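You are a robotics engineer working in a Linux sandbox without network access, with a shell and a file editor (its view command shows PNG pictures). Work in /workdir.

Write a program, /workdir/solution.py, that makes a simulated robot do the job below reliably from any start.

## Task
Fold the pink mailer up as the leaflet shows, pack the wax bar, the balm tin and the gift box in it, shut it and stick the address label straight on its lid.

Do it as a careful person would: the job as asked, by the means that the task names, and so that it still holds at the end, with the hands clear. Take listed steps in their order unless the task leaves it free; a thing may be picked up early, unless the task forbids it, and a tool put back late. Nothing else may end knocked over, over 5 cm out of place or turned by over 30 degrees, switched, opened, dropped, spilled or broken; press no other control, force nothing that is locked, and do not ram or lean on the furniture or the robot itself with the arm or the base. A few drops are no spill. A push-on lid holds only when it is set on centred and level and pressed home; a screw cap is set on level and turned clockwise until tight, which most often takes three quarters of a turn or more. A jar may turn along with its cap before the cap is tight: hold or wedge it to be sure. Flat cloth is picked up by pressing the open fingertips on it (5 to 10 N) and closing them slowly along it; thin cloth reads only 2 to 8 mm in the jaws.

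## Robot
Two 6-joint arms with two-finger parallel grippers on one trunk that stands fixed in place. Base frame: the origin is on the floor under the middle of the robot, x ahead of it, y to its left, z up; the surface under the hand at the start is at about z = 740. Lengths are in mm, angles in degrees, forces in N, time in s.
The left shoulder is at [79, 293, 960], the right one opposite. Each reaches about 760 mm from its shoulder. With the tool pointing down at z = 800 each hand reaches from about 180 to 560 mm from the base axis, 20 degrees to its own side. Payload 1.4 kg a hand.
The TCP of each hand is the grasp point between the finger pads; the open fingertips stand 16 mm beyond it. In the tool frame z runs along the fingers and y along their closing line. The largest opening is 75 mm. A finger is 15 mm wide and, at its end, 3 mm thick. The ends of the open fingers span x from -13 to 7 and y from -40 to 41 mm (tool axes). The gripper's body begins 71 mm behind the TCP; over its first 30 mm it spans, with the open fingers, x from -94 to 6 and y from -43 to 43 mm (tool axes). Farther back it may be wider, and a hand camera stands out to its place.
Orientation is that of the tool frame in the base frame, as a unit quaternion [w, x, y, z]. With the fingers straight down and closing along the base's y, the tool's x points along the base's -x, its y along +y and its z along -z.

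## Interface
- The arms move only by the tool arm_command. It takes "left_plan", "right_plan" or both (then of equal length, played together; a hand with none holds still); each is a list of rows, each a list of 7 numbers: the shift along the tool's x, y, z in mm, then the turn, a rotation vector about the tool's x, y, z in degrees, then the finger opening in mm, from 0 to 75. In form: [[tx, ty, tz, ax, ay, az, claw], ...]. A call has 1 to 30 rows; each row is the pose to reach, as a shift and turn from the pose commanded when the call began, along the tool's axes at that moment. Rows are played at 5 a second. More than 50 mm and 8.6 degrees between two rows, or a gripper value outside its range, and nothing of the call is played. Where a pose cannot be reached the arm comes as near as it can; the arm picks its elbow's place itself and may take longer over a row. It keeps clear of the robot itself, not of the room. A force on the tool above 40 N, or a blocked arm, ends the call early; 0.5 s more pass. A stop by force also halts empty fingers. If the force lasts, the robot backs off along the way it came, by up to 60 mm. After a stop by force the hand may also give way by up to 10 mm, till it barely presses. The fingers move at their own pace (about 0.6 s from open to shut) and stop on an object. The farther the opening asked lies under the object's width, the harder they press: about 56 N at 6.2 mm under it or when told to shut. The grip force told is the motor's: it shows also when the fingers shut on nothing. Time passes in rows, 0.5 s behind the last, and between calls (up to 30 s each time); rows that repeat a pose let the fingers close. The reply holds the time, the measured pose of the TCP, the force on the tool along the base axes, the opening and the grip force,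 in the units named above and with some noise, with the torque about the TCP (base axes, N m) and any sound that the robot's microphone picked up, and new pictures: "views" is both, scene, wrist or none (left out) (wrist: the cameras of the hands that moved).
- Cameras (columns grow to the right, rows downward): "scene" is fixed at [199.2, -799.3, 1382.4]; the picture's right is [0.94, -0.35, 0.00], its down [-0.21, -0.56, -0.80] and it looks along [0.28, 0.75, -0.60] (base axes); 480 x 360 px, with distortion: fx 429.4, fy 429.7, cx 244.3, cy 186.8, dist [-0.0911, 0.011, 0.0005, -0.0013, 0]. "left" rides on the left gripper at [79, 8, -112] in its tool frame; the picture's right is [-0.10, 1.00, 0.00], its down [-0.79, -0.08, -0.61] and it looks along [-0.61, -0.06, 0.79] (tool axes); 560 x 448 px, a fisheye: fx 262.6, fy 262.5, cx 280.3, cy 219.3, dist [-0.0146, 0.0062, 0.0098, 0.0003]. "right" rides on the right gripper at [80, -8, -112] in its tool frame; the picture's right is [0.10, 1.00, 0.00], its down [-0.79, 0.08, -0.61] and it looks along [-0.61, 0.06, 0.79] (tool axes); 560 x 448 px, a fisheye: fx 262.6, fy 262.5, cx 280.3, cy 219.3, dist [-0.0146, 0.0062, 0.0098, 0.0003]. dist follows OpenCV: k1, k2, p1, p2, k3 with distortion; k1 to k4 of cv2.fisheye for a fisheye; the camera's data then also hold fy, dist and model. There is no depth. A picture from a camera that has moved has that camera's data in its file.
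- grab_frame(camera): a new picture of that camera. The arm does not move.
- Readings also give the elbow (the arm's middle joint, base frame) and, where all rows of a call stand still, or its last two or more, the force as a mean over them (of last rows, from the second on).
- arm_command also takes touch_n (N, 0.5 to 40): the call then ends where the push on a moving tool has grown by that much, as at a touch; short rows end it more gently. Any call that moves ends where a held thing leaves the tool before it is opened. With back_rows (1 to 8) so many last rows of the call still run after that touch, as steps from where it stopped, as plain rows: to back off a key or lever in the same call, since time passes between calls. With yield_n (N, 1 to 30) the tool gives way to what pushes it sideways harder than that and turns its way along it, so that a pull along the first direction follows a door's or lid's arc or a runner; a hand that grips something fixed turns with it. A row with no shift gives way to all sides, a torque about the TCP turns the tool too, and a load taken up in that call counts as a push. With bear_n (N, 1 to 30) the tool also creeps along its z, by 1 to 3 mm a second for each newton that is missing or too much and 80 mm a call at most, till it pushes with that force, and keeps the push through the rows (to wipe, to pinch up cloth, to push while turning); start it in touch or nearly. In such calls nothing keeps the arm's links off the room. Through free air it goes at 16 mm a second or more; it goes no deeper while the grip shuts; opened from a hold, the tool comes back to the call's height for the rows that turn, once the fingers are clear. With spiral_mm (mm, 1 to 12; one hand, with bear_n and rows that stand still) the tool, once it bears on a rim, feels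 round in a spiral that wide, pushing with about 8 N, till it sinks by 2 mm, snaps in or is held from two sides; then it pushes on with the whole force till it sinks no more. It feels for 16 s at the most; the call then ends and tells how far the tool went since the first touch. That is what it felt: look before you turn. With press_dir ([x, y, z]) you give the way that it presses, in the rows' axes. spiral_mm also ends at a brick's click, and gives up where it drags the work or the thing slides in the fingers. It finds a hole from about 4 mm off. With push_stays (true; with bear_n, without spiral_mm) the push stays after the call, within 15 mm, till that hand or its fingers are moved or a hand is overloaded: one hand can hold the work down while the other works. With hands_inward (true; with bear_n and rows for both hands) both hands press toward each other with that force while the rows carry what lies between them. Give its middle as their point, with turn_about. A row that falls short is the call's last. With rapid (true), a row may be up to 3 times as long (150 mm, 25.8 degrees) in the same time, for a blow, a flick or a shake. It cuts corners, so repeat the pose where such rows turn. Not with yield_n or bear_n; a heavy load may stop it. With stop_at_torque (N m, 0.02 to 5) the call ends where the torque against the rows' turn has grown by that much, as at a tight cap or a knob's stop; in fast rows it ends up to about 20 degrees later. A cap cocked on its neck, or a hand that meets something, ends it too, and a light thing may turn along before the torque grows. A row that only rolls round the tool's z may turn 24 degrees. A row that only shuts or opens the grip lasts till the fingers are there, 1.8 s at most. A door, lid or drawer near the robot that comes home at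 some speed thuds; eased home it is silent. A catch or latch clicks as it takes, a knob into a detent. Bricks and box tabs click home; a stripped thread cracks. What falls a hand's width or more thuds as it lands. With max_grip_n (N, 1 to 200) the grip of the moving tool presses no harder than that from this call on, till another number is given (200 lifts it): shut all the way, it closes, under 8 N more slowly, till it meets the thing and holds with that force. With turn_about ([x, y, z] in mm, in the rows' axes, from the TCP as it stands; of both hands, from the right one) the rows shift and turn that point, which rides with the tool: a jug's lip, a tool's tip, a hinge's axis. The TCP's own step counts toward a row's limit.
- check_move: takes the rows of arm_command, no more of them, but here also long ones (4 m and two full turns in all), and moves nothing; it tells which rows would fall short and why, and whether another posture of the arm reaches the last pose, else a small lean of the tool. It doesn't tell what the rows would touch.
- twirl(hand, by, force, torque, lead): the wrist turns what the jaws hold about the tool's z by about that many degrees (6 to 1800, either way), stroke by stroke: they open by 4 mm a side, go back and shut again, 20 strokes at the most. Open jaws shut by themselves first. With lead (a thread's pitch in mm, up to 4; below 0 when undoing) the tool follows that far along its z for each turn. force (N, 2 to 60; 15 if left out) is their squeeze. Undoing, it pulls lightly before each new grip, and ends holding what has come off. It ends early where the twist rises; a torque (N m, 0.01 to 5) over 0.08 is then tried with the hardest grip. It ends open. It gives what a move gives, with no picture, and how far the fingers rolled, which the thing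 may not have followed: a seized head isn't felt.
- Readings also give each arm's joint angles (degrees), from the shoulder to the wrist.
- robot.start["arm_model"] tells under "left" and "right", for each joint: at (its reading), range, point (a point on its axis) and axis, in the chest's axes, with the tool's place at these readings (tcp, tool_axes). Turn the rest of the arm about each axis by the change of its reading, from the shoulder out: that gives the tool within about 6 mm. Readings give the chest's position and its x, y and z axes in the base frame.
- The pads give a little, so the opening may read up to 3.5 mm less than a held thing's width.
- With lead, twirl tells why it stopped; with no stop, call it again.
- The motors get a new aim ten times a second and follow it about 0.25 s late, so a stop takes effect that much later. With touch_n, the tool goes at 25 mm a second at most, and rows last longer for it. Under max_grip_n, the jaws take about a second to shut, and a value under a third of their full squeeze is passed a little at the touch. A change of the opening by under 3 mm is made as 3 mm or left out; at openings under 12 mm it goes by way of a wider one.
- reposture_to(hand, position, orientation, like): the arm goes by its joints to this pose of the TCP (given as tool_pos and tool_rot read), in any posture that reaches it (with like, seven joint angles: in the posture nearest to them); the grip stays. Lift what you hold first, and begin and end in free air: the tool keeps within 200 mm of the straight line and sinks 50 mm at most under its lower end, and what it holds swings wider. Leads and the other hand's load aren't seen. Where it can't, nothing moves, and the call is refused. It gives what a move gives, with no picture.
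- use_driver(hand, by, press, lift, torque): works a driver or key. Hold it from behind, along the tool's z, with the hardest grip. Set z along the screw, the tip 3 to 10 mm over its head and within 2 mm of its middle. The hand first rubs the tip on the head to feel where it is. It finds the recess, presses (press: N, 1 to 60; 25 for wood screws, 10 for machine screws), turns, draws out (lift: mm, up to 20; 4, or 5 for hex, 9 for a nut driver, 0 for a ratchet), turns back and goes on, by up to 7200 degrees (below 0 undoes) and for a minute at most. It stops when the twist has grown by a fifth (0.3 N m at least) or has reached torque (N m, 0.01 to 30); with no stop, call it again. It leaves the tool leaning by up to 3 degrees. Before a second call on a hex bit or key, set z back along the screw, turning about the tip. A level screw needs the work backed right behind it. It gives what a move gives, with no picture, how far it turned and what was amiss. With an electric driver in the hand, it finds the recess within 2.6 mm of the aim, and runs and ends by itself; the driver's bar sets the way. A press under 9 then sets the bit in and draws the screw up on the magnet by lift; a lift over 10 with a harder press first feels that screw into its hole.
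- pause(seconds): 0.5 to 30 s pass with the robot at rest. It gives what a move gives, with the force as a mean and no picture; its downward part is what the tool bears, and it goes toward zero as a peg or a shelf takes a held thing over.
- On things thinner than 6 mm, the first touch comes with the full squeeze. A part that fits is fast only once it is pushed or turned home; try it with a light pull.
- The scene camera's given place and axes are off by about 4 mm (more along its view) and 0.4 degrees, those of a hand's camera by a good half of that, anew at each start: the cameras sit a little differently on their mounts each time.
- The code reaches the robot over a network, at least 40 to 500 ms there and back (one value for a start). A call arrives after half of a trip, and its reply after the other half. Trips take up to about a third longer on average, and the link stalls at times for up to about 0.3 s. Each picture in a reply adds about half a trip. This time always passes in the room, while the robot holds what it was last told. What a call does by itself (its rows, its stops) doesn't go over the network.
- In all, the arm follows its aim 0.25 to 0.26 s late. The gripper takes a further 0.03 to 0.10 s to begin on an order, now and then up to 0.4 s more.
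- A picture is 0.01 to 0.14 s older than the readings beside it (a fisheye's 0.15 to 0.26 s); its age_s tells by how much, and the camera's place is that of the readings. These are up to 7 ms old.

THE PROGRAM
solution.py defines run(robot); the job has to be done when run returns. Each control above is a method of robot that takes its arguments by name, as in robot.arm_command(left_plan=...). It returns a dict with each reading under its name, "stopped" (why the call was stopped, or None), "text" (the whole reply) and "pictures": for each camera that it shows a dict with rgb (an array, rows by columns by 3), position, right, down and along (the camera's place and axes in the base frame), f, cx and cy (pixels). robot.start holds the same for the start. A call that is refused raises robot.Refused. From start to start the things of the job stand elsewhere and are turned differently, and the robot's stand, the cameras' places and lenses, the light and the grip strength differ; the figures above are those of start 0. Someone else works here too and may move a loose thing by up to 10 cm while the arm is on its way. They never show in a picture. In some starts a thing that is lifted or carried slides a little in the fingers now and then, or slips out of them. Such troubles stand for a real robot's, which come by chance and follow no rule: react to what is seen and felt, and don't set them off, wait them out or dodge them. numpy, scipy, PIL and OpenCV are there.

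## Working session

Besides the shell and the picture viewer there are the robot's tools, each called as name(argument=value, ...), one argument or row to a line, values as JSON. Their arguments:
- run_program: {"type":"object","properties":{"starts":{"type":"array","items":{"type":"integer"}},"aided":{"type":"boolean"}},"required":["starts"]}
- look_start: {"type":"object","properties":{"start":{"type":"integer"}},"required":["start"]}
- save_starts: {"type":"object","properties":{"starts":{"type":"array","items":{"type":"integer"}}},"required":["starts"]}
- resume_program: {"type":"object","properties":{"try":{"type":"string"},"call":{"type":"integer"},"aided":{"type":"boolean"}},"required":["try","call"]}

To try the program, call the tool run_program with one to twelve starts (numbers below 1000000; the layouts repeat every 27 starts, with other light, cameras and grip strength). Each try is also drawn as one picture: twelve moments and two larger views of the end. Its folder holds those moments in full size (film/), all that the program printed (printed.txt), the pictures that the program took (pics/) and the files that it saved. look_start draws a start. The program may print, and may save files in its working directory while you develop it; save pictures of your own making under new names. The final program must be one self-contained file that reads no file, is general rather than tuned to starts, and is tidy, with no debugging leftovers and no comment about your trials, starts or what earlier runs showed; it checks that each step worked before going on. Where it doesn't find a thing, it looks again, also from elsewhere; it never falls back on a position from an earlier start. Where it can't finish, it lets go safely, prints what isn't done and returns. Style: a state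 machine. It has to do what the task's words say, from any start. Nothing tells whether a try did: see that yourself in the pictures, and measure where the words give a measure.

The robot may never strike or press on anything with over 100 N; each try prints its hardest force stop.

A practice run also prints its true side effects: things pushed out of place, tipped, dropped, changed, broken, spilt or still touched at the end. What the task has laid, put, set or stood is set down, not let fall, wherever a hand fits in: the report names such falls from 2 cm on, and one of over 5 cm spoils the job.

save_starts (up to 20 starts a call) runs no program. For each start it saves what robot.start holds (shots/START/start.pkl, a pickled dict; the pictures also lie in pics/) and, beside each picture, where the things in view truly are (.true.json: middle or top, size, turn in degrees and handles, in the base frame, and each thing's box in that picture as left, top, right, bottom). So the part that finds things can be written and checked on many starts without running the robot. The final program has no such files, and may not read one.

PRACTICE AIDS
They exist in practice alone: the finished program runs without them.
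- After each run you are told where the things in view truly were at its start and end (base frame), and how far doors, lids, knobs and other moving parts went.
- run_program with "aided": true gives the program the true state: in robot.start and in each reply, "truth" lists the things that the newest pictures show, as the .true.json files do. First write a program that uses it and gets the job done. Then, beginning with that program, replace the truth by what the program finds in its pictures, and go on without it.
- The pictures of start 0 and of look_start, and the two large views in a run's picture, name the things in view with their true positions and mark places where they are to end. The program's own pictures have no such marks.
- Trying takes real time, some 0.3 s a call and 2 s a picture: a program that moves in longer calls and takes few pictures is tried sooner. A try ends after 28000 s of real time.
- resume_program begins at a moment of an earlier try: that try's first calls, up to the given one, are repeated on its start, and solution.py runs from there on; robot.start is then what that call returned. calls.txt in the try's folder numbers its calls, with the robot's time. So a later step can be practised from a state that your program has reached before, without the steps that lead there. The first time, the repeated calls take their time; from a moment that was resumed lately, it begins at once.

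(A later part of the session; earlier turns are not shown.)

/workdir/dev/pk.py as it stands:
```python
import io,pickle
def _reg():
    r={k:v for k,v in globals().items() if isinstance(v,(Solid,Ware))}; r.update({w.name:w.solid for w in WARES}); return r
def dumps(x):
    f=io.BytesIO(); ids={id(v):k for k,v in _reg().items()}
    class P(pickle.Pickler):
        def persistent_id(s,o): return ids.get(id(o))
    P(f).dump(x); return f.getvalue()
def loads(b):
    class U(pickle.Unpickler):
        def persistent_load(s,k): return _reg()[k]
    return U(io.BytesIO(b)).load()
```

```bash
cd /workdir && cat src/37_track* && cat dev/lib.py && cat runs/149_start2046/printed.txt | head -30; ls runs/149_start2046/pics | grep png | tr '\n' ' '
```

```text
# ---------------------------------------------------------------- seeing how the mailer stands

def _panel_map():
    """The number of the panel at each half millimetre of the blank."""
    grid = np.stack(np.meshgrid(*[np.arange(-300, 300, 0.5) + 0.25] * 2, indexing="ij"), -1)
    return sum(inside(panel[3], grid) * (i + 1) for i, panel in enumerate(PANELS.values())).astype(np.int8) - 1


PANEL_MAP = _panel_map()
RIM = np.vstack([edge_samples(panel[3]) for panel in PANELS.values()])
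RIM_PANEL = np.hstack([[i] * len(edge_samples(panel[3])) for i, panel in enumerate(PANELS.values())])


def stacked(frame, angles):
    return np.array(list(panel_poses(frame, angles).values()))


def resting_angles(name):
    """The angles at which a fold may be found."""
    most = {"front": 89, "back": 89, "outer": 77, "tuck": 141}.get(name.split()[-1], 109)
    return np.arange(-48 if name == "lid" else -32 * name.endswith("front ear"), most, 4)


def nearness(view, solids):
    """For each pixel, how far off the nearest of the solids is."""
    result = np.full(view.light.shape, 1e4, np.float32)
    clouds = [apply(inverse(view.pose) @ at, solid.points) for solid, at in solids]
    for cloud in sorted(clouds, key=lambda cloud: -np.linalg.norm(cloud, axis=1).min()):
        ahead = cloud[cloud[:, 2] > 0]
        if len(ahead) > 2:
            cv2.fillConvexPoly(result, cv2.convexHull(view.lens(ahead).astype(np.int32)), np.linalg.norm(cloud, axis=1).min())
    return cv2.erode(result, np.ones((7, 7)))


class Sight:
    """A view, made ready to be compared with the mailer's panels."""

    STRIDE = 3

    def __init__(self, view, obstacles):
        self.view, self.free = view, nearness(view, obstacles)
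        red, green, blue = np.moveaxis(cv2.GaussianBlur(view.unclipped, (0, 0), 0.7), -1, 0)
        rosy = (red + blue - 2 * green) / (red + green + blue + 30)
        self.card = (ramp(rosy, 0.03, 0.08) * ramp((blue - green) / (red + 10), -0.14, -0.08)
                     * ramp(red - blue, 0, 10) * ramp(red, 40, 60))
        browned = ramp(rosy, 0.08, 0.13) * (red > blue)     # card that is lit by the table, or something else
        self.other = (1 - np.max([self.card, browned, view.dazzled], 0)) * ramp(view.light, 45, 65)
        self.shade = np.log(view.light + 15)
        pixels = np.argwhere((self.free > 120)[::self.STRIDE, ::self.STRIDE])[:, ::-1] * self.STRIDE
        votes = sample(self.card - self.other, pixels, 0)
        self.pixels, self.votes = pixels[votes != 0], votes[votes != 0] * self.STRIDE**2
        self.rays = view.rays(self.pixels) @ view.pose[:3, :3]
        self.reach = sample(self.free, self.pixels, 0)

    def disregard(self, solids):
        self.free = np.minimum(self.free, nearness(self.view, solids))
        self.reach = sample(self.free, self.pixels, 0)

    def depths(self, poses, rays):
        """How far off the rays (in the camera's frame) meet each panel."""
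        cameras = (inverse(poses) @ self.view.pose).astype(np.float32)
        origin, way = cameras[:, :3, 3:], cameras[:, :3, :3] @ rays.T.astype(np.float32)
        depth = (CARD * (origin[:, 2] > CARD / 2) - origin[:, 2]) / (way[:, 2] + 1e-9)
        i, j = np.clip(2 * (origin[:, :2] + depth[:, None] * way[:, :2]) + 600, 0, 1199).astype(int).transpose(1, 0, 2)
        return np.where((depth > 0) & (PANEL_MAP[i, j] == np.arange(len(poses))[:, None]), depth, 1e5)

    def covered(self, poses):
        return self.votes[self.depths(poses, self.rays).min(0) < self.reach]

    def rim(self, poses):
        """Points, tangents and outward directions of the rims of the faces that are turned to the camera."""
        rim = RIM.copy()
        rim[:, 0, 2] = CARD * ((inverse(poses) @ self.view.pose)[RIM_PANEL, 2, 3] > CARD / 2)
        points, along, outward = np.moveaxis(rim @ poses[RIM_PANEL, :3, :3].transpose(0, 2, 1), 1, 0)
        return points + poses[RIM_PANEL, :3, 3], along, outward

    def edges(self, poses, reach):
        """The rim points that should show: their numbers, where an edge was found, its normal and clarity, their length."""
        view, (points, along, outward) = self.view, self.rim(poses)
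        local = apply(inverse(view.pose), points)
        distance, ray = np.linalg.norm(local, axis=1), unit(local)
        aside = unit(np.cross(ray, along @ view.pose[:3, :3]))
        slant = (aside * (outward @ view.pose[:3, :3])).sum(1)
        within, beyond = [self.depths(poses, unit(ray + k * aside * np.sign(slant)[:, None])) for k in (-0.012, 0.012)]
        pixels, normals = edge_normals(view, points, along, outward)
        neighbours = np.r_[distance, np.inf][cKDTree(pixels).query(pixels, 12, distance_upper_bound=5)[1]]
        which = np.flatnonzero((within.argmin(0) == RIM_PANEL) & (within.min(0) < 1e4) & (distance > 70)
                               & (neighbours.min(1) > distance - 25)
                               & (beyond.min(0) > distance + 6 + 0.02 * distance / (np.abs(slant) + 0.01))
                               & (distance < sample(self.free, pixels, 0)) & (ray[:, 2] > 0.55))
        pixels, normals = pixels[which], normals[which]
        line = across(pixels, normals, reach)
        card = sample(self.card, line, 0)
        ending = np.maximum(fall(sample(view.pink, line)), 0) / 0.07
        shading = np.abs(fall(sample(self.shade, line))) / 0.22
        shading *= np.where(beyond.min(0)[which, None] < 1e4, reach < 7, 1 - card[:, 10:])
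        offset, clarity = strongest(np.hypot(ending, shading) * card[:, :-10])
        length = np.linalg.norm(view.project((points + 4 * along)[which]) - pixels, axis=1)
        return which, pixels + normals * offset[:, None], normals, clarity, np.minimum(length, 6)

    def score(self, poses):
        """How well the picture bears the panels out, as an area in pixels."""
        *_, clarity, length = self.edges(poses, 2.5)
        return self.covered(poses).sum() + 5 * length @ (ramp(clarity, 0.25, 0.75) - 0.55)


class Tracker:
    """Fits the mailer's place and folds to pictures, beginning with what is expected."""

    def __init__(self, sights, box, angles, locked):
        self.sights, self.box, self.angles = sights, box, dict(angles)
        self.expected = {name: angles.get(name, 0.0) for name in PANELS if name not in ("floor", *locked)}

    def overlap(self, box):
        return sum(sight.covered(stacked(box, self.angles)).sum() for sight in self.sights)

    def share(self):
        """The share of card in what should show card."""
        votes = np.hstack([sight.covered(stacked(self.box, self.angles)) for sight in self.sights])
        return votes[votes > 0].sum() / (np.abs(votes).sum() + 100)

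    def slide(self, *sizes):
        moves = [shift(x) for x in (-1, 1)] + [shift(y=y) for y in (-1, 1)] + [turn(Z, a) for a in (-0.5, 0.5)]
        best = self.overlap(self.box)
        for size in sizes:
            for _ in range(8):
                options = [self.box @ np.linalg.matrix_power(move, size) for move in moves]
                scores = [self.overlap(box) for box in options]
                if max(scores) <= best:
                    break
                best, self.box = max(scores), options[np.argmax(scores)]

    def swing(self, name, options):
        def merit(angle):
            poses = stacked(self.box, {**self.angles, name: angle})
            sunk = TABLE_Z - self.sights[0].rim(poses)[0][:, 2].min()
            return (sum(sight.score(poses) for sight in self.sights) - 100 * max(sunk - 4, 0)
                    - min(5 * abs(angle - self.expected[name]), 250))

        if name.endswith("outer") and self.angles.get(name.replace("outer", "inner"), 0) < 15:
            options = np.minimum(options, 50)       # unless it is rolled, a side wall springs back that far
        self.angles[name] = max(options, key=merit)

    def refine(self, reach):
        """Least squares on the edges; each camera may be a little off, too."""
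        names, found = list(self.expected), []
        for sight in self.sights:
            which, pixels, normals, clarity, length = sight.edges(stacked(self.box, self.angles), reach)
            found.append((which, pixels, normals * (np.sqrt(length / 4) * ramp(clarity, 0.35, 0.8))[:, None]))

        def misses(x):
            self.box = on_table(*x[:3])
            self.angles.update(zip(names, x[3:]))
            poses, parts = stacked(self.box, self.angles), []
            for sight, six, (which, pixels, normals) in zip(self.sights, x[3 + len(names):].reshape(-1, 6), found):
                sight.view.pose = sight.view.reckoned @ nudge(six)
                parts.append(((sight.view.project(sight.rim(poses)[0][which]) - pixels) * normals).sum(1))
            return np.hstack(parts) / (0.6 + 0.25 * reach)

        start = np.r_[self.box[:2, 3], heading(self.box), [self.angles.get(name, 0.0) for name in names],
                      np.ravel([difference(sight.view.reckoned, sight.view.pose) for sight in self.sights])]
        folds = [self.expected[name] if abs(angle - self.expected[name]) < 6 else angle for name, angle in zip(names, start[3:])]
        mean = np.r_[start[:3], folds, np.zeros(6 * len(self.sights))]
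        spread = np.r_[10, 10, 4, [4 if abs(angle) > 3 else 0.5 for angle in folds],
                       np.ravel([np.repeat((1.0, 0.25), 3) * (3 if sight.view.arm.holding else 1) for sight in self.sights])]
        misses(settle(misses, start, mean, spread, 0.7, 2)[0])

    def fit(self, unsure):
        self.slide(*((24, 12, 6, 3) if self.share() < 0.85 else (6, 3)))
        for name in self.expected:
            if name in unsure:
                self.swing(name, resting_angles(name))
        self.slide(3)
        for reach in (8, 5):
            self.refine(reach)
        for name in self.expected:
            angle = self.angles[name]
            if name in unsure:
                self.swing(name, np.r_[angle, resting_angles(name)])
            elif abs(angle) > 3:
                self.swing(name, angle + np.r_[0, -12:13:6])
        for reach in (5, 3, 2.5):
            self.refine(reach)
        return self
import glob,pickle,sys,os
os.environ.update(OMP_NUM_THREADS='1',OPENBLAS_NUM_THREADS='1')
exec(''.join(open(f).read() for f in sorted(glob.glob('/workdir/src/*.py'))))
exec(open('/workdir/dev/pk.py').read())
np.set_printoptions(precision=1,suppress=True,linewidth=200)
log=print
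def load_state(b):
    st=loads(b); arms=[Arm.__new__(Arm),Arm.__new__(Arm)]
    for a,d in zip(arms,st.pop('_arms')): a.__dict__.update(d)
    st['arms']=arms; return st
def pics(run): return pickle.load(open(min(glob.glob(f'/workdir/runs/{run}*/pics.pkl'),key=len),'rb'))
def view_of(p):
    st=load_state(p['state']); v=View(p['pic'])
    if p['cam']!='scene':
        a=st['arms'][p['cam']=='right']; v.pose=v.reckoned=a.tool@a.true_mount; v.arm=a; v.opening=a.width; v.q=a.q; v.slack=a.slack
    return v,st
def draw_solids(im,v,solids,col,s=1):
    for n,(so,at) in solids.items():
        p=apply(at,so.points); k=apply(inverse(v.pose),p)[:,2]>5
        if k.sum()<3: continue
        h=cv2.convexHull(((v.project(p[k])+.5)*s-.5).astype(np.float32)); cv2.polylines(im,[np.round(h).astype(np.int32)],True,col,1,cv2.LINE_AA)
def bright(v,s=1,g=.6): return cv2.resize((255*(v.rgb/255)**g).astype(np.uint8),None,fx=s,fy=s,interpolation=cv2.INTER_CUBIC)
def save(ims,cols=3,f='/workdir/v/a.png'):
    h=max(i.shape[0] for i in ims); w=max(i.shape[1] for i in ims); W=np.zeros((h*-(-len(ims)//cols),w*min(cols,len(ims)),3),np.uint8)
    for k,i in enumerate(ims): W[h*(k//cols):h*(k//cols)+i.shape[0],w*(k%cols):w*(k%cols)+i.shape[1]]=i
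    cv2.imwrite(f,W[...,::-1])
def why(j,arm,stops):
    an=dict(j.angles); op=arm.opening; o=j.other(arm); out=[]
    for i,s in enumerate(stops):
        an.update(s.angles); op=op if s.opening is None else s.opening; S=arm_solids(arm,s.tool,op); M=mailer_solids(j.box,an); F={k:S.pop(k) for k in list(S) if k[:3] in('tip','fin')}
        q=arm.motor_angles(s.tool); e=np.r_[np.minimum(q-arm.limits[:,0],arm.limits[:,1]-q),q[2]-arm.crook-14]
        g1=gap({**S,**F},{**{'o '+k:v for k,v in arm_solids(o,o.goal,o.opening).items()},**PLATFORM}); g2=gap(S,{**M,**TABLE,**j.things}); g3=gap(F,{**{k:v for k,v in M.items() if k not in s.angles and apply(v[1],v[0].middle)[2]>745},**j.things})
        out+=[(round(3*(e.min()-3)),'joint',int(e.argmin()),i),(round(g1[0]-8),*g1[1:],i),(round(g2[0]),*g2[1:],i),(round(g3[0]+6),*g3[1:],i)]
    seen={}
    for x in sorted(out,key=lambda x:x[0]): seen.setdefault(x[1:3],x)
    return [x for x in seen.values() if x[0]<12][:3]
Arm.held={}
Arm.holding=False
def job_at(run,mark):
    n,st,truth,ang=loads(open(min(glob.glob(f'/workdir/runs/{run}*/state_{mark}.pkl'),key=len),'rb').read())
    j=Machine.__new__(Machine); j.__dict__.update(load_state(dumps(st))); j.left,j.right=j.arms; return j
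def job_pic(run,n):
    p=[p for p in pics(run) if p['n']==n][0]
    j=Machine.__new__(Machine); j.__dict__.update(load_state(p['state'])); j.left,j.right=j.arms; return j
def show_moves(j):
    def together(ways,**k):
        for arm,stops in ways.items():
            stops=[s if isinstance(s,Stop) else Stop(s) for s in stops]
            print('   room',why(j,arm,stops))
            for s in stops:
                w=arm.opening if s.opening is None else s.opening
                print(arm.name[0],*apply(inverse(j.box)@s.tool,np.array([HEEL+w/2*Y,HEEL-w/2*Y])).round(),round(w),np.round(s.push,1),round(arm.margin(s.tool)))
            arm.wanted,arm.opening=arm.motor_angles(s.tool),w
    j.together=j.steer=together; j.note=j.call=j.press=j.unpin=j.grip=lambda *a,**k:None
    j.reach=lambda arm,t,w=None: together({arm:[Stop(t,w)]})
Trouble while raising the left side: the left outer stands at 16 degrees.
Trouble while raising the left side: the left outer stands at 17 degrees.
Trouble while raising the left side: the left outer stands at 17 degrees.
Trouble while raising the left side: the left outer stands at 18 degrees.
Trouble while raising the left side: the left outer stands at 18 degrees.
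Not done: raising the left side, and the steps after it.
000_left.png 000_right.png 000_scene.png 003_scene.png 004_left.png 005_right.png 007_left.png 010_left.png 012_left.png 015_left.png 017_left.png 020_left.png 022_left.png 025_left.png 029_right.png 031_right.png 034_right.png 036_right.png 039_right.png 041_right.png 044_right.png 046_right.png 051_left.png 052_right.png 053_left.png 054_right.png 055_left.png 056_right.png 059_left.png 062_right.png 066_left.png 067_right.png 083_left.png 084_right.png 090_left.png 091_right.png 114_left.png 115_right.png 120_left.png 121_right.png 126_left.png 127_right.png 138_left.png 139_right.png 154_left.png 155_right.png 159_left.png 160_right.png 165_left.png 166_right.png 174_left.png 175_right.png 189_left.png 190_right.png 204_left.png 205_right.png 206_left.png 207_right.png 215_left.png 216_right.png 217_left.png 218_right.png 226_left.png 227_right.png 228_left.png 229_right.png 239_left.png 240_right.png 241_left.png 242_right.png 252_left.png 253_right.png 
```

```bash
cd /workdir && cat src/50_job* && cat src/45_plan*
```

```text
# ---------------------------------------------------------------- finding things

CALIBRATION_POSES = [       # place over the blank, yaw, pitch and lean, for the left hand
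    (-40, 130, 130, -30, 0, 0), (-80, 20, 110, 15, 20, -20), (-30, -20, 70, -45, 5, 10),
    (60, 30, 120, -110, 25, 20), (130, 90, 80, -130, 0, 25), (40, 60, 60, -60, 35, -5),
    (-100, 60, 70, -20, -10, -10), (10, 150, 70, -85, 15, 0)]


class Finder(Careful):

    def __init__(self, robot):
        super().__init__(robot)
        self.locked = set()     # the folds that can no longer move
        self.wares = {}         # the wares' poses
        self.packed = set()
        self.label = None       # the label's pose on the feeder
        self.table_edge = None  # the table reaches at least this near
        self.attempt = 0        # how often the present step has failed

    def hand(self, *where, **how):
        """A hand's pose, given in the mailer's frame."""
        return self.box @ hand_pose(*where, **how)

    def lookout(self, arm):
        """A hand's pose for overlooking the mailer; it is higher while the tuck flap stands out at the top."""
        high = self.angles.get("tuck", 0) > 30 and self.angles["lid"] < 60
        middle = on_table(*self.box[:2, 3], np.clip(heading(self.box), -20, 20))
        return self.reachable(arm, middle @ hand_pose((-25, arm.side * 150, 175 + 50 * high), -arm.side * 65, 45))

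    def find_mailer(self):
        for x, y, yaw in ((310, 170, -35), (420, 260, -10), (330, 300, 25)):
            for arm in sorted(self.arms, key=lambda arm: arm.side * arm.reading[1, 3]):
                self.reposture(arm, self.reachable(arm, hand_pose((x, arm.side * y, 950), arm.side * yaw, 5)))
            scene = View(self.robot.grab_frame(camera="scene")["pictures"]["scene"])
            self.box, share = find_blank([scene, *map(self.look, self.arms)])
            log('blank', self.box[:3, 3], heading(self.box), share)
            if share > 0.5:
                return
        raise Trouble("the flat mailer is not to be seen")

    def calibrate(self):
        """Learn where the hands truly are, from how their cameras see the blank."""
        views = {arm: [] for arm in self.arms}
        for arm, other in (self.arms, self.arms[::-1]):
            inward = max(arm.side * self.box[1, 3] - 50, 0)
            for i, (x, y, z, yaw, pitch, lean) in enumerate(CALIBRATION_POSES):
                tool = hand_pose(self.box[:3, 3] + (x, arm.side * (y - inward), z), arm.side * yaw, pitch, arm.side * lean)
                aside = hand_pose((330, other.side * 400, 930), other.side * 10, 10)
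                self.swing({arm: self.reachable(arm, tool), other: aside}, {arm: 0 if i % 3 == 2 else 75})
                views[arm].append(self.look(arm))
            self.move(arm, shift(z=70) @ arm.goal)
        self.swing({arm: self.lookout(arm) for arm in self.arms})
        mounts, fits = {}, []
        for arm, seen in views.items():
            seen.append(self.look(arm))
            fits += [(view, *fit) for view in seen if (fit := camera_over_blank(view, self.box))]
            arm.mount = arm.mount @ nudge(np.mean([difference(arm.mount, view.told_mount) for view in seen], 0))
            mounts[arm] = mount_from_fingers(arm, seen)
        self.box, misfit = calibrate_arms(self.arms, fits, mounts, self.box)
        places = [Tracker([self.sight(arm)], self.box, {}, PANELS).fit(()).box for arm in self.arms]
        log('calibrated', len(fits), misfit, self.box[:3, 3], heading(self.box), difference(*places))
        if len(fits) < 14 or misfit > 1.8 + 0.4 * self.attempt or np.abs(difference(*places)).max() > 8:
            for arm in self.arms:
                arm.errors = Arm.ERROR_MEAN
            raise Trouble("the pictures of the blank do not agree")

    def sight(self, viewer):
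        """A new picture from a hand's camera, with all that may hide something in it."""
        solids = [at for arm in self.arms for name, at in arm_solids(arm, arm.tool, arm.width).items()
                  if name not in arm.held and (arm is not viewer or name not in ("camera", "wrist", "wrist motor"))]
        return Sight(self.look(viewer), solids)

    def track(self, unsure=()):
        """See where the mailer stands and how it is folded; the unsure folds may be at any angle."""
        sights = [self.sight(arm) for arm in self.arms if np.linalg.norm((arm.tool - self.box)[:2, 3]) < 260]
        if not sights:
            raise Trouble("the mailer is out of sight")
        for sight in sights:
            sight.disregard([(CONTENTS, self.box)] * bool(self.packed)
                            + [(solid, arm.tool @ at) for arm in self.arms for solid, at in arm.held.values()])
        fit = Tracker(sights, self.box, self.angles, self.locked).fit(unsure)
        self.tracked(fit)
        if fit.share() < 0.75 - 0.08 * self.attempt:
            raise Trouble("the mailer does not look as it should")
        self.box, self.angles, self.touched = fit.box, fit.angles, set()

    def inspect(self, *arms, unsure=()):
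        """Take free hands to where they overlook the mailer, and see how it stands."""
        for _ in range(2):
            before = self.box
            for arm in arms:
                if np.abs(difference(arm.goal, self.lookout(arm))).max() > 15:
                    self.reach(arm, self.lookout(arm), 75)
            self.track(unsure)
            if np.abs(difference(before, self.box)).max() < 25:
                return

    def survey(self, arm, *places):
        """Sights of the table round the places, one after the other."""
        for x, y in places:
            tool = hand_pose((np.clip(x - 40, 280, 480), np.clip(y, -480, 480), TABLE_Z + 190), 0, 10)
            with suppress(NoRoom):
                self.reach(arm, self.reachable(arm, tool), 75)
                yield self.sight(arm)

    def beside_mailer(self, side):
        return [self.box[:2, 3] + (x, side * y) for x, y in ((70, 340), (-50, 300), (160, 380), (40, 470), (-60, 170), (120, 190))]

    def locate(self, sights, ware):
        """Note where a ware lies, if the sights show it."""
        for colour in (ware.colour, partial(ware.colour, tint=26)):
            at, match = find_ware(sights, ware, colour)
            if match < 0.56:
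                continue
            at, share = fit_outline(sights, colour, ware.coloured, at @ shift(z=-ware.size[2]),
                                    (20, 20, 0.5, 0, 0, 0 if ware.round else 15))
            self.located(ware, at, match, share)
            if share > 0.55:
                self.wares[ware], self.things[ware.name] = at, (ware.solid, at)
                return True
        return False

    def find_wares(self, wares, *likely):
        for sight in self.survey(self.left, *likely, *self.beside_mailer(1)):
            wares = [ware for ware in wares if not self.locate([sight], ware)]
            if not wares:
                return
        raise Trouble(f"the {wares[0].name} is not to be seen")

    def locate_label(self, sight, near):
        """Note where the label lies on the feeder, if the sight shows it near a pose."""
        at, share = fit_outline([sight], paper, LABEL_CORNERS, near, (20, 20, 0.5, 0, 0, 15))
        self.located(None, at, 0, share)
        if share > 0.4:
            self.label = on_table(*at[:2, 3], heading(at), FEEDER_Z)
            self.things.update(feeder=(FEEDER, self.label), label=(LABEL, self.label))
        return share > 0.4

    def find_label(self):
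        likely = [] if self.label is None else [self.label[:2, 3] + (40, 0)]
        for sight in self.survey(self.right, *likely, *self.beside_mailer(-1)):
            near, match = find_feeder([sight])
            if match > 1.15 and self.locate_label(sight, near):
                return
        raise Trouble("the label is not to be seen on its feeder")


class Careful(Hands):
    """Chooses among ways by how clear they keep of the room, the mailer and the other arm."""

    AMPLE = 12.0

    def __init__(self, robot):
        super().__init__(robot)
        self.box = None         # the mailer's frame
        self.angles = {}        # its folds
        self.things = {}        # placed solids of what else is on the table

    def other(self, arm):
        return self.left if arm is self.right else self.right

    def leeway(self, arm, stops, beat=-np.inf):
        """The least room (mm) at any of the stops; the search ends once it is down to `beat`."""
        other, least = self.other(arm), self.AMPLE
        for margin in arm.margin([stop.tool for stop in stops]):
            least = min(least, 3 * (margin - 3))
        partner = arm_solids(other, other.goal, other.opening)
        opening, angles = arm.opening, dict(self.angles)
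        for stop in stops:
            if least <= beat:
                break
            opening = opening if stop.opening is None else stop.opening
            angles.update(stop.angles)
            solids, boards = arm_solids(arm, stop.tool, opening), mailer_solids(self.box, angles)
            fingers = {name: solids.pop(name) for name in list(solids) if name.startswith(("tip", "finger"))}
            standing = {name: board for name, board in boards.items()
                        if name not in stop.angles and apply(board[1], board[0].middle)[2] > TABLE_Z + 5}
            least = gap({**solids, **fingers}, {**partner, **PLATFORM}, least + 8)[0] - 8
            least = gap(solids, {**boards, **TABLE, **self.things}, least)[0]
            least = gap(fingers, {**standing, **self.things}, least - 6)[0] + 6
        return least

    def roomiest(self, arm, way, *choices, least=-5.0):
        """The choices, preferred ones first, for which way(*choice) leaves the most room."""
        best, most = None, -np.inf
        for choice in itertools.product(*choices):
            room = self.leeway(arm, way(*choice), most + 1)
            if room > most + 1:
                best, most = choice, room
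        if most < least:
            raise NoRoom(f"there is no room for the {arm.name} hand")
        return best

    def reach(self, arm, tool, opening=None):
        """Bring a free hand to a pose, by a detour where the direct way is tight."""
        opening = arm.opening if opening is None else opening

        def corners(rise, back, out):
            aside = shift(-back, arm.side * out, rise)
            return [self.reachable(arm, aside @ end) for end in (arm.goal, tool) if rise or back or out] + [tool]

        def way(*detour):
            qs = [arm.wanted, *arm.motor_angles(np.array(corners(*detour)))]
            return [Stop(arm.true_pose(a + (b - a) * part), opening) for a, b in zip(qs, qs[1:])
                    for part in steps(0, 1, 1 / (np.abs((b - a) / [4, 5, 6, 8, 10, 15]).max() + 1e-6))]

        least = min(self.leeway(arm, [Stop(arm.goal, opening)]), 0) - 5
        for corner in corners(*self.roomiest(arm, way, (0, 60, 130), (0, 60), (0, 80), least=least)):
            self.swing({arm: corner}, {arm: opening})

    def reachable(self, arm, tool, about=TIP, margin=8.0):
        """The pose, with the fingers swung away from the shoulder as far as the reach asks."""
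        point = apply(tool, about)
        axis = unit(np.cross(point - arm.base, Z))
        options = np.array([turn(axis, angle, point) @ tool for angle in range(0, 60, 2)])
        return options[np.argmax(np.minimum(arm.margin(options), margin) - 0.3 * np.arange(len(options)))]
```

```bash
cd /workdir && python3 -c "
import cv2,numpy as np
d='runs/149_start2046/pics/'
ims=[cv2.imread(d+n+'.png') for n in ('165_left','174_left','189_left','166_right','175_right','190_right')]
W=np.vstack([np.hstack(ims[:3]),np.hstack(ims[3:])])
cv2.imwrite('v/a.png',W)
"; sed -n 160,192p runs/149_start2046/calls.txt | cut -c1-200
```

```text
160 370.1 s arm_command
161 371.3 s arm_command
162 374.1 s arm_command
163 380.8 s arm_command
164 383.2 s arm_command
165 389.9 s arm_command
166 390.9 s arm_command
167 394.3 s arm_command
168 398.1 s arm_command
169 398.2 s grab_frame
170 398.4 s grab_frame
171 400.8 s grab_frame
172 400.9 s grab_frame
173 407.4 s arm_command
174 409.2 s arm_command
175 415.9 s arm_command
176 416.7 s arm_command
177 420.0 s arm_command
178 423.9 s arm_command
179 424.0 s grab_frame
180 424.2 s grab_frame
181 426.7 s grab_frame
182 426.9 s grab_frame
183 433.8 s arm_command
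184 435.6 s arm_command
185 442.3 s arm_command
186 443.1 s arm_command
187 446.4 s arm_command
188 450.2 s arm_command
189 450.3 s grab_frame
190 450.5 s grab_frame
191 452.8 s grab_frame
192 453.0 s grab_frame
```

View /workdir/v/a.png

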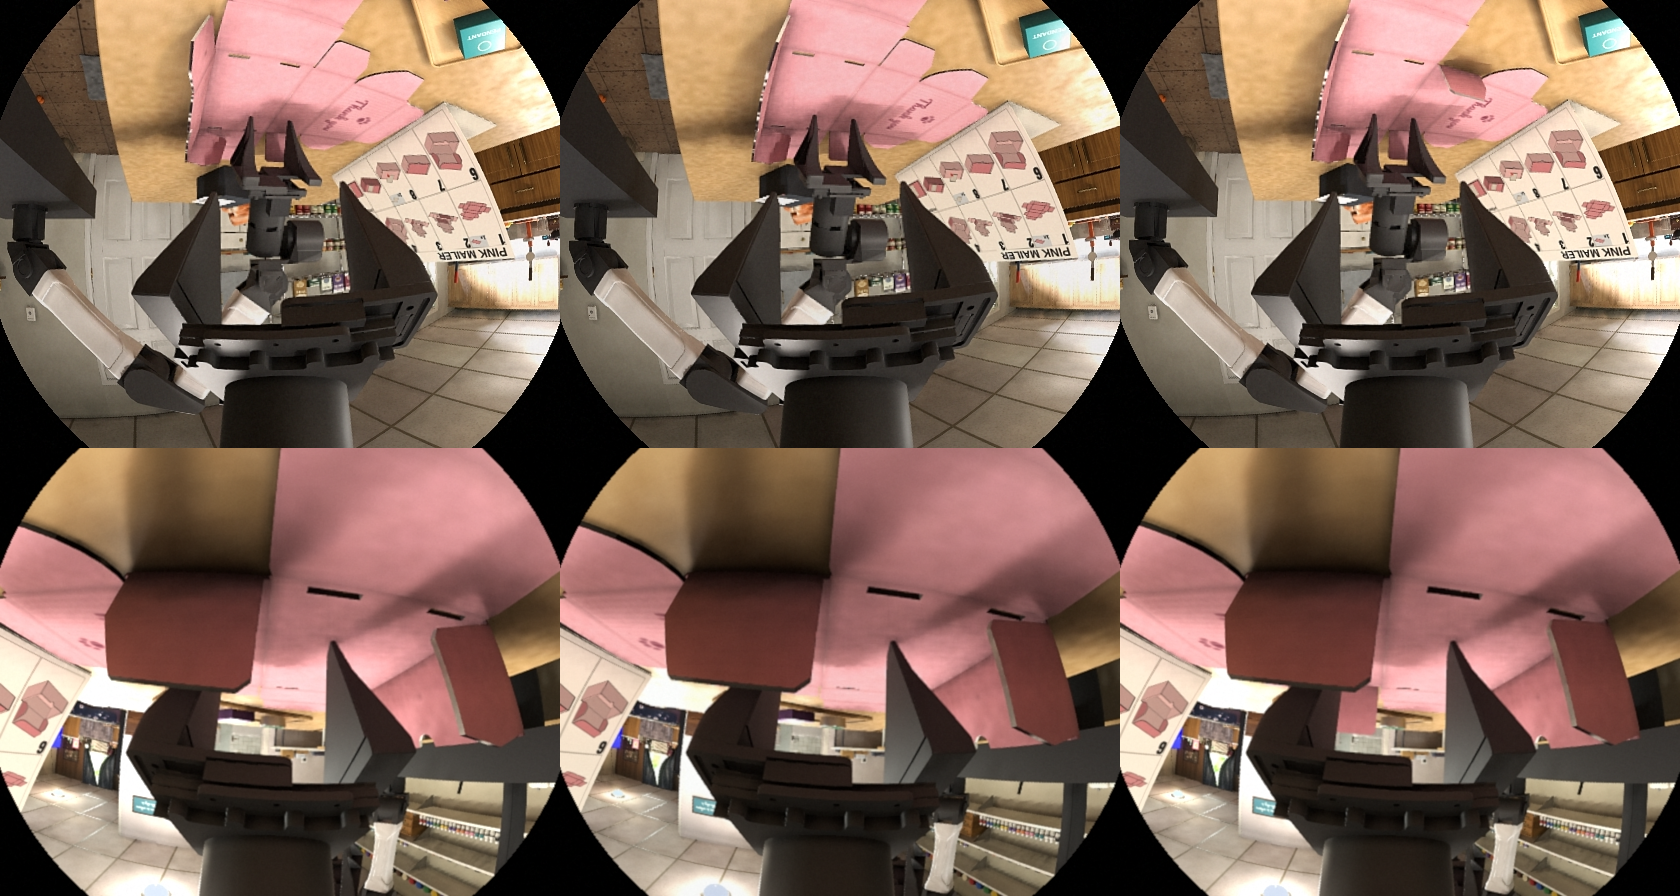

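```bash
cd /workdir && cat dev/L.sh; cat exp/full.py; cat dev/build.py; grep -n "swept" runs/148_start*/printed.txt | cut -c1-230
```

```text
#!/bin/bash
d=/workdir/runs/$1; [ -d $d ] || d=$(ls -d /workdir/runs/$1* | head -1)
sed -n "$2,$3p" $d/log.txt | sed -E 's/\.0([], ])/\1/g; s/  +/ /g; s/, /,/g' | cut -c1-${4:-170}
def experiment(j):
    if getattr(j,'state',None):
        first=getattr(j,j.state); j.__class__=type('J',(Job,),dict(finding_the_mailer=lambda s:first))
    j.work()
#!/usr/bin/env python3
# build.py experiment.py [run mark]
import sys,glob,base64,zlib,pickle,io
src=''.join(open(f).read() for f in sorted(glob.glob('/workdir/src/*.py')))
res=None
if len(sys.argv)>2:
    if sys.argv[3].isdigit():
        sys.path.insert(0,'/workdir/dev'); import lib
        p=[p for p in pickle.load(open(glob.glob(f'/workdir/runs/{sys.argv[2]}*/pics.pkl')[0],'rb')) if p['n']==int(sys.argv[3])][0]
        b=lib.dumps((p['n'],lib.loads(p['state']),p['truth'],p['ang']))
    else: b=open(min(glob.glob(f'/workdir/runs/{sys.argv[2]}*/state_{sys.argv[3]}.pkl'),key=len),'rb').read()
    res=base64.b64encode(zlib.compress(b)).decode(); U=type('U',(pickle.Unpickler,),dict(persistent_load=lambda s,k:k)); print('resume at call',U(io.BytesIO(b)).load()[0])
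open('/workdir/solution.py','w').write(src+''.join(open('/workdir/'+f).read() for f in ('dev/pk.py','dev/devlib.py','exp/base.py'))+f'RESUME={res!r}\n'+open(sys.argv[1]).read())
compile(open('/workdir/solution.py').read(),'solution.py','exec')
```

```bash
cd /workdir && cat src/40_motion*; grep -n "def hand_pose" -A12 src/*.py | cut -d- -f3-; cat exp/x.py
```

```text
# ---------------------------------------------------------------- moving

class Trouble(Exception):
    """A step did not go as it should."""


class NoRoom(Trouble):
    """There is no clear way for a hand."""


class Slipped(Trouble):
    """What the hand carried has left it."""


class Stopped(Trouble):
    """The robot has ended a move early."""


class Stop:
    """A place on a hand's way: its pose, its opening and the force that its fingertips exert."""

    def __init__(self, tool, opening=None, push=(0, 0, 0), angles=None):
        self.tool, self.opening, self.push, self.angles = tool, opening, push, angles or {}


def between(first, last, part):
    """The pose part of the way along the fingertips' straight line."""
    return first @ pose(TIP) @ nudge(difference(first @ pose(TIP), last @ pose(TIP)) * part) @ pose(-TIP)


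def eased(run):
    """The rows after the first of a run (rows by arms by values), slowed down toward its end."""
    sizes = np.abs(np.diff(run[..., :6], axis=0) / [1, 1, 1, 2, 2, 2]).max((1, 2)) + 1e-3
    left, rows = np.r_[np.cumsum(sizes[::-1])[::-1], 0], np.arange(len(run))
    marks = [float(rows[-1])]
    while marks[-1] > 1e-6:
        way = np.interp(marks[-1], rows, left)
        marks.append(max(marks[-1] - 1, np.interp(-(way + 0.15 + np.sqrt(1.2 * way)), -left, rows)))
    return np.apply_along_axis(lambda values: np.interp(marks[-2::-1], rows, values), 0, run)


class Hands:
    """Moves both arms to true poses and takes pictures."""

    def __init__(self, robot):
        self.robot = robot
        self.left, self.right = self.arms = [Arm(name, robot.start) for name in ("left", "right")]
        self.reply = robot.start
        self.clicks = 0
        self.touched = set()    # the folds that the fingers have worked on since the last look

    def call(self, control, **arguments):
        self.reply = getattr(self.robot, control)(**arguments)
        for arm in self.arms:
            arm.read(self.reply)
        self.clicks += sum(line.count("click") for line in self.reply["text"].splitlines() if line.startswith("heard"))
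        return self.reply

    def look(self, arm):
        view = View(self.robot.grab_frame(camera=arm.name)["pictures"][arm.name])
        view.arm, view.q, view.slack, view.opening = arm, arm.q, arm.slack, arm.width
        view.told_mount = inverse(arm.reading) @ view.pose
        view.pose = view.reckoned = arm.tool @ arm.true_mount
        return view

    def set_aim(self, arm):
        """Give the motors their aim outright, or the nearest that they accept; after this it is known exactly."""
        aim = arm.aim
        for part in (0, 0.15, 0.3, 0.6, 1):
            arm.aim = between(aim, arm.reading, part)
            x, y, z, w = Rotation.from_matrix(arm.aim[:3, :3]).as_quat().tolist()
            with suppress(self.robot.Refused):
                return self.call("reposture_to", hand=arm.name, position=arm.aim[:3, 3].tolist(),
                                 orientation=[w, x, y, z], like=np.insert(arm.angles(arm.aim), 2, 0).tolist())
        raise Trouble(f"the {arm.name} arm takes no aim")

    def renew_aims(self, arms):
        for _ in range(4):
            if not any(self.set_aim(arm)["stopped"] for arm in arms):
                return
            arms = self.arms        # a stop takes the aim from both arms
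        for arm in self.arms:
            arm.rest_at(arm.tool)
        raise Trouble("the arms are stopped again and again")

    def reposture(self, arm, tool):
        arm.rest_at(tool)
        self.renew_aims([arm])

    def drive(self, plans, openings=None, pushes=None, **options):
        """Play runs of motor angles, openings and forces, five a second."""
        openings = {arm: np.atleast_1d(run) for arm, run in (openings or {}).items()}
        pushes = {arm: np.atleast_2d(run) for arm, run in (pushes or {}).items()}
        count = max(len(run) for runs in (plans, openings, pushes) for run in runs.values())

        def padded(run):
            return np.asarray(run, float)[np.minimum(np.arange(count), len(run) - 1)]

        tracks = {}
        for arm in {**plans, **openings, **pushes}:
            q = np.clip(padded(plans.get(arm, [arm.wanted])), arm.limits[:, 0] + 3, arm.limits[:, 1] - 3)
            tracks[arm] = ([arm.aim, *arm.aims(q, padded(pushes.get(arm, [arm.push])))],
                           padded(openings.get(arm, [arm.opening])))
        rows = []
        for i in range(count):
            sixes = {arm: difference(aims[i], aims[i + 1]) for arm, (aims, _) in tracks.items()}
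            size = max(max(np.linalg.norm(s[:3]) / 48, np.linalg.norm(s[3:]) / 8, 1e-6) for s in sixes.values())
            rows += [{arm: (aims[i] @ nudge(sixes[arm] * part), widths[i]) for arm, (aims, widths) in tracks.items()}
                     for part in steps(0, 1, 1 / size)]
        while rows:
            turns = [max(np.linalg.norm(difference(arm.aim, row[arm][0])[3:]) for arm in row) for row in rows[:30]]
            count = np.sum(np.maximum.accumulate(turns) < 160)
            part, rows = rows[:count], rows[count:]
            arguments = {arm.name + "_plan": [[*difference(arm.aim, row[arm][0]).tolist(), float(row[arm][1])]
                                              for row in part] for arm in tracks}
            for arm in tracks:
                arm.aim, arm.opening = part[-1][arm]
            reply = self.call("arm_command", **arguments, **options)
            short = [float(way) for way in re.findall(r"short by ([\d.]+) mm", reply["text"])]
            why = reply["stopped"] or ("out of reach" if sum(short) > 25 else "")
            slipped = "left the tool" in why
            if slipped and not any(arm.held for arm in tracks):      # a fold gave way between the fingers
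                done = int(re.search(r"\d+", why + " 30").group())
                for arm in tracks:
                    arm.aim = part[:done][-1][arm][0]
                self.renew_aims(self.arms)
                rows = part[min(done, len(part) - 1):] + rows
            elif why:
                for arm in tracks:
                    arm.rest_at(arm.tool)
                self.renew_aims(self.arms)
                raise (Slipped if slipped else Stopped)(f"the arm was stopped: {why}")
            elif short:
                self.renew_aims(tracks)

    def play(self, runs, **options):
        """Play rows of motor angles, opening and force for each arm, with a gentle end."""
        rows = eased(np.stack([[np.r_[arm.wanted, arm.opening, arm.push], *run] for arm, run in runs.items()], 1))
        self.drive(*[{arm: rows[:, i, part] for i, arm in enumerate(runs)} for part in (slice(6), 6, slice(7, 10))],
                   **options)

    def together(self, ways, stride=20.0, twist=5.0, **options):
        """Take hands along straight lines through their stops, in step with each other."""
        runs = {arm: [] for arm in ways}
        last = {arm: (arm.goal, np.r_[arm.opening, arm.push]) for arm in ways}
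        for stops in zip(*ways.values()):
            stops = [stop if isinstance(stop, Stop) else Stop(stop) for stop in stops]
            sixes = [difference(last[arm][0] @ pose(TIP), stop.tool @ pose(TIP)) for arm, stop in zip(ways, stops)]
            size = max(max(np.linalg.norm(six[:3]) / stride, np.linalg.norm(six[3:]) / twist, 1) for six in sixes)
            for arm, stop in zip(ways, stops):
                self.touched.update(stop.angles)
                tool, rest = last[arm]
                last[arm] = stop.tool, np.r_[rest[0] if stop.opening is None else stop.opening, stop.push]
                parts = steps(0, 1, 1 / size)
                angles = arm.motor_angles(np.array([between(tool, stop.tool, part) for part in parts]))
                runs[arm] += list(np.c_[angles, rest + np.outer(parts, last[arm][1] - rest)])
        self.play(runs, **options)

    def move(self, arm, *stops, **options):
        self.together({arm: stops}, **options)

    def swing(self, targets, openings=None):
        """Take hands to poses through free air, by the joints."""
        changes = {arm: arm.motor_angles(tool) - arm.wanted for arm, tool in targets.items()}
        size = np.abs(np.array([*changes.values()]) / [4, 4, 5, 6, 6, 7]).max() + 1e-6
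        self.play({arm: [np.r_[arm.wanted + change * part, (openings or {}).get(arm, arm.opening), 0, 0, 0]
                         for part in steps(0, 1, 1 / size)] for arm, change in changes.items()})
        for arm, change in changes.items():
            if np.abs(arm.strain).max() < 6:
                arm.learn_friction(np.abs(change) > 4)
                continue
            self.renew_aims([arm])
            if np.abs(arm.strain).max() > 6:
                raise Trouble(f"the {arm.name} arm is held up")

    def press(self, arm, force):
        """Build up a force on what the fingertips touch; an arm whose aim lay much farther off would count as blocked."""
        force = force * min(1, 208 / np.linalg.norm(arm.compliance() @ force))
        self.drive({}, pushes={arm: np.linspace(arm.push, force, 4)[1:]})

    def insist(self, arms, direction, most, tolerance=2.0):
        """Push harder along a direction until the fingertips have got there; gives what is still missing."""
        for attempt in range(6):
            missing = {arm: (apply(arm.goal, TIP) - apply(arm.tool, TIP)) @ direction for arm in arms}
            more = {arm: min(way / (direction @ arm.compliance() @ direction), most - arm.push @ direction, 3)
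                    for arm, way in missing.items() if way > tolerance}
            if max(more.values(), default=0) < 0.2 or attempt == 5:
                return max(missing.values())
            self.drive({}, pushes={arm: arm.push + np.outer(steps(0, force, 1), direction) for arm, force in more.items()})

    def steer(self, ways, leeway=24.0, **options):
        """Take hands from stop to stop, and make up by force for what their fingertips fall short."""
        extra = {arm: np.zeros(3) for arm in ways}
        for stops in zip(*ways.values()):
            self.together({arm: [Stop(stop.tool, stop.opening, stop.push + extra[arm], stop.angles)]
                           for arm, stop in zip(ways, stops)}, stride=3, **options)
            self.note(('steer', *[arm.push.round(1).tolist() for arm in ways]))
            for arm in ways:
                missing = apply(arm.goal, TIP) - apply(arm.tool, TIP)
                if np.linalg.norm(missing) > leeway:
                    raise Trouble(f"the {arm.name} hand is held up")
                extra[arm] += 0.7 * np.linalg.solve(arm.compliance() + np.eye(3), missing)
                extra[arm] *= min(1, 4 / (np.linalg.norm(extra[arm]) + 1e-9))

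    def grip(self, arm, opening, **options):
        self.drive({}, {arm: [opening] * 2}, **options)
src/20_arm.py:8:def hand_pose(point, yaw=0.0, pitch=0.0, lean=0.0, at=TIP):
    """Tool pose that puts the tool point `at` on `point`.

    At zero angles the fingers point down and the camera looks along +x.
    pitch swings the fingers ahead, lean swings them to the left.
    """
    return (pose(point) @ turn(Z, yaw) @ turn(X, lean) @ turn(Y, -pitch)
            @ DOWN @ pose(-np.asarray(at, float)))


class Arm:
    """Kinematics of an arm, and how its true pose differs from the read one."""

def experiment(j):
    r=j.robot; a=j.right
    class Mock:
        def __getattr__(s,n): return (lambda **k:r.start) if n in('arm_command','reposture_to') else getattr(r,n)
    j.robot=Mock(); j.square_wall(a); j.pinch_wall(a,4,45); j.robot=r
    def n(t):
        B=inverse(j.box); log(f'[{r.n}]',t,*[f'{r.ang[k]:.1f}' for k in('front','back','right outer','right top','right inner')],I(apply(B@a.tool,TIP)),I(apply(B@a.tool,PALM)),I(B[:3,:3]@a.force),a.width,j.clicks)
        if j.clicks: raise SystemError
    j.clicks=0; n('start')
    j.press(a,-4*Z); j.grip(a,16); n('open')
    for w in (11.5,11,10.5,10,9.5,9):
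        j.press(a,-4*Z); j.grip(a,w); n(('w',w)); j.press(a,-15*Z); n(15); j.press(a,-25*Z); n(25); j.grip(a,16)
```

```bash
cd /workdir && cat exp/base.py | cut -c1-260; grep -n -A4 "swept" runs/148_start1020/log.txt | cut -c1-260
```

```text
class Job(Aided,Machine):
    TRIES=4
    def reached(j,state):
        j.state=state and state.__name__; mark(j,str(j.state)+(str(len(j.packed)) if j.state=='packing' else ''))
    def tracked(j,fit):
        r=j.robot; seen={}; fresh=set(); an=dict(fit.angles); e=''
        for p in r.pics[-len(fit.sights):]:
            seen.update({k:t for n,t in p['truth'].items() for k in [NAMES.get(n[12:])] if k in p['fresh']}); fresh|=set(p['fresh'])
        an.update({k:r.ang[k] for k in fresh})
        if len(seen)>2:
            B=true_box(seen,an)
            if not hasattr(j,'gauge'): j.gauge=j.box@inverse(B)
            e=difference(j.gauge@B,fit.box)[[0,1,5]]
        last=_LAST.setdefault('fit',{})
        ks=[k for k in PANELS if k in an and (abs(fit.angles.get(k,0)-an[k])>4 and k not in j.locked or abs(fit.angles.get(k,0)-last.get(k,0))>4)]; last.update({k:fit.angles.get(k,0) for k in ks})
        log(f'[{r.n}] seen',I([*fit.box[:2,3],heading(fit.box)]),e,f'sh{fit.share():.2f}',' '.join(f'{short(k)}={fit.angles.get(k,0):.0f}'+(f'/{an[k]:.0f}' if k in fresh else '') for k in ks))
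    def located(j,w,at,m,share):
        t=j.robot.truth.get(w.name if w else 'address label'); e=''
        if t and hasattr(j,'gauge'): e=np.r_[apply(at,(0,0,w.size[2]/2 if w else 0))-apply(j.gauge,t['centre']),wrap(heading(at)-heading(j.gauge)-t['yaw'],90)*(not(w and w.round))],t['tilt']
        log('    at',w.name[:4] if w else 'label',I(apply(inverse(j.box),at[:3,3])),m,share,*e)
def print(*a,p=print): log('!!',*a)
56:[155] swept front=73.7 RFE=143 | l (48,34,1) (-3,0,-7) F(2,-2,24) w60 r (-33,-52,31) (-9,2,-2) F(2,0,-1) w24
57-[161] seen (419,-118,9) [ 0.4  0.3 -0.1] sh1.00 front=74/74 RFE=87/84
58-[166] ('toe', 0.5, 1.5, 0.2) front=74.1 RFE=84 | r (70,-114,3) (-2,-2,0) F(0,-6,-1) w61
59-[168] under [419.0, -118.0, 741.0] 10.0 0 RBE=26 | r (74,-99,24) (-7,15,2) F(2,-4,0) w60
60-[169] over RBE=145 | r (77,-52,27) (1,4,-2) F(0,-1,1) w21
--
68:[186] swept [419.0, -119.0, 741.0] 10.0 0 front=79.0 LFE=-2 RBE=75 | l (-41,44,37) (-9,-10,-2) F(-1,2,1) w24 r (49,-33,7) (-3,1,0) F(1,-2,30) w60
69-[192] seen (419,-119,10) [ 0.3 -0.2  0. ] sh1.00 LFE=-1
70-
71-!! Trouble while folding the left ears: the left front ear stands at -1 degrees.
72-[194] seen (419,-118,10) [ 0.3 -0.1  0. ] sh0.99 
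--
76:[196] swept front=68.4 LFE=146 | l (-36,50,36) (-6,-3,-2) F(-1,4,0) w24
77-[202] seen (419,-118,10) [0.4 0.  0. ] sh0.99 LFE=90
78-[207] ('toe', -0.2, 1.2, 1.3) [419.0, -118.0, 741.0] 10.0 0 front=71.2 LFE=86 | l (71,114,4) (-1,2,1) F(-1,7,0) w60
79-[209] under [419.0, -119.0, 741.0] 10.0 0 LBE=46 | l (76,88,39) (-5,-27,18) F(-1,1,-1) w60
80-[210] over LBE=147 | l (79,50,25) (2,-5,-2) F(-1,3,1) w21
```

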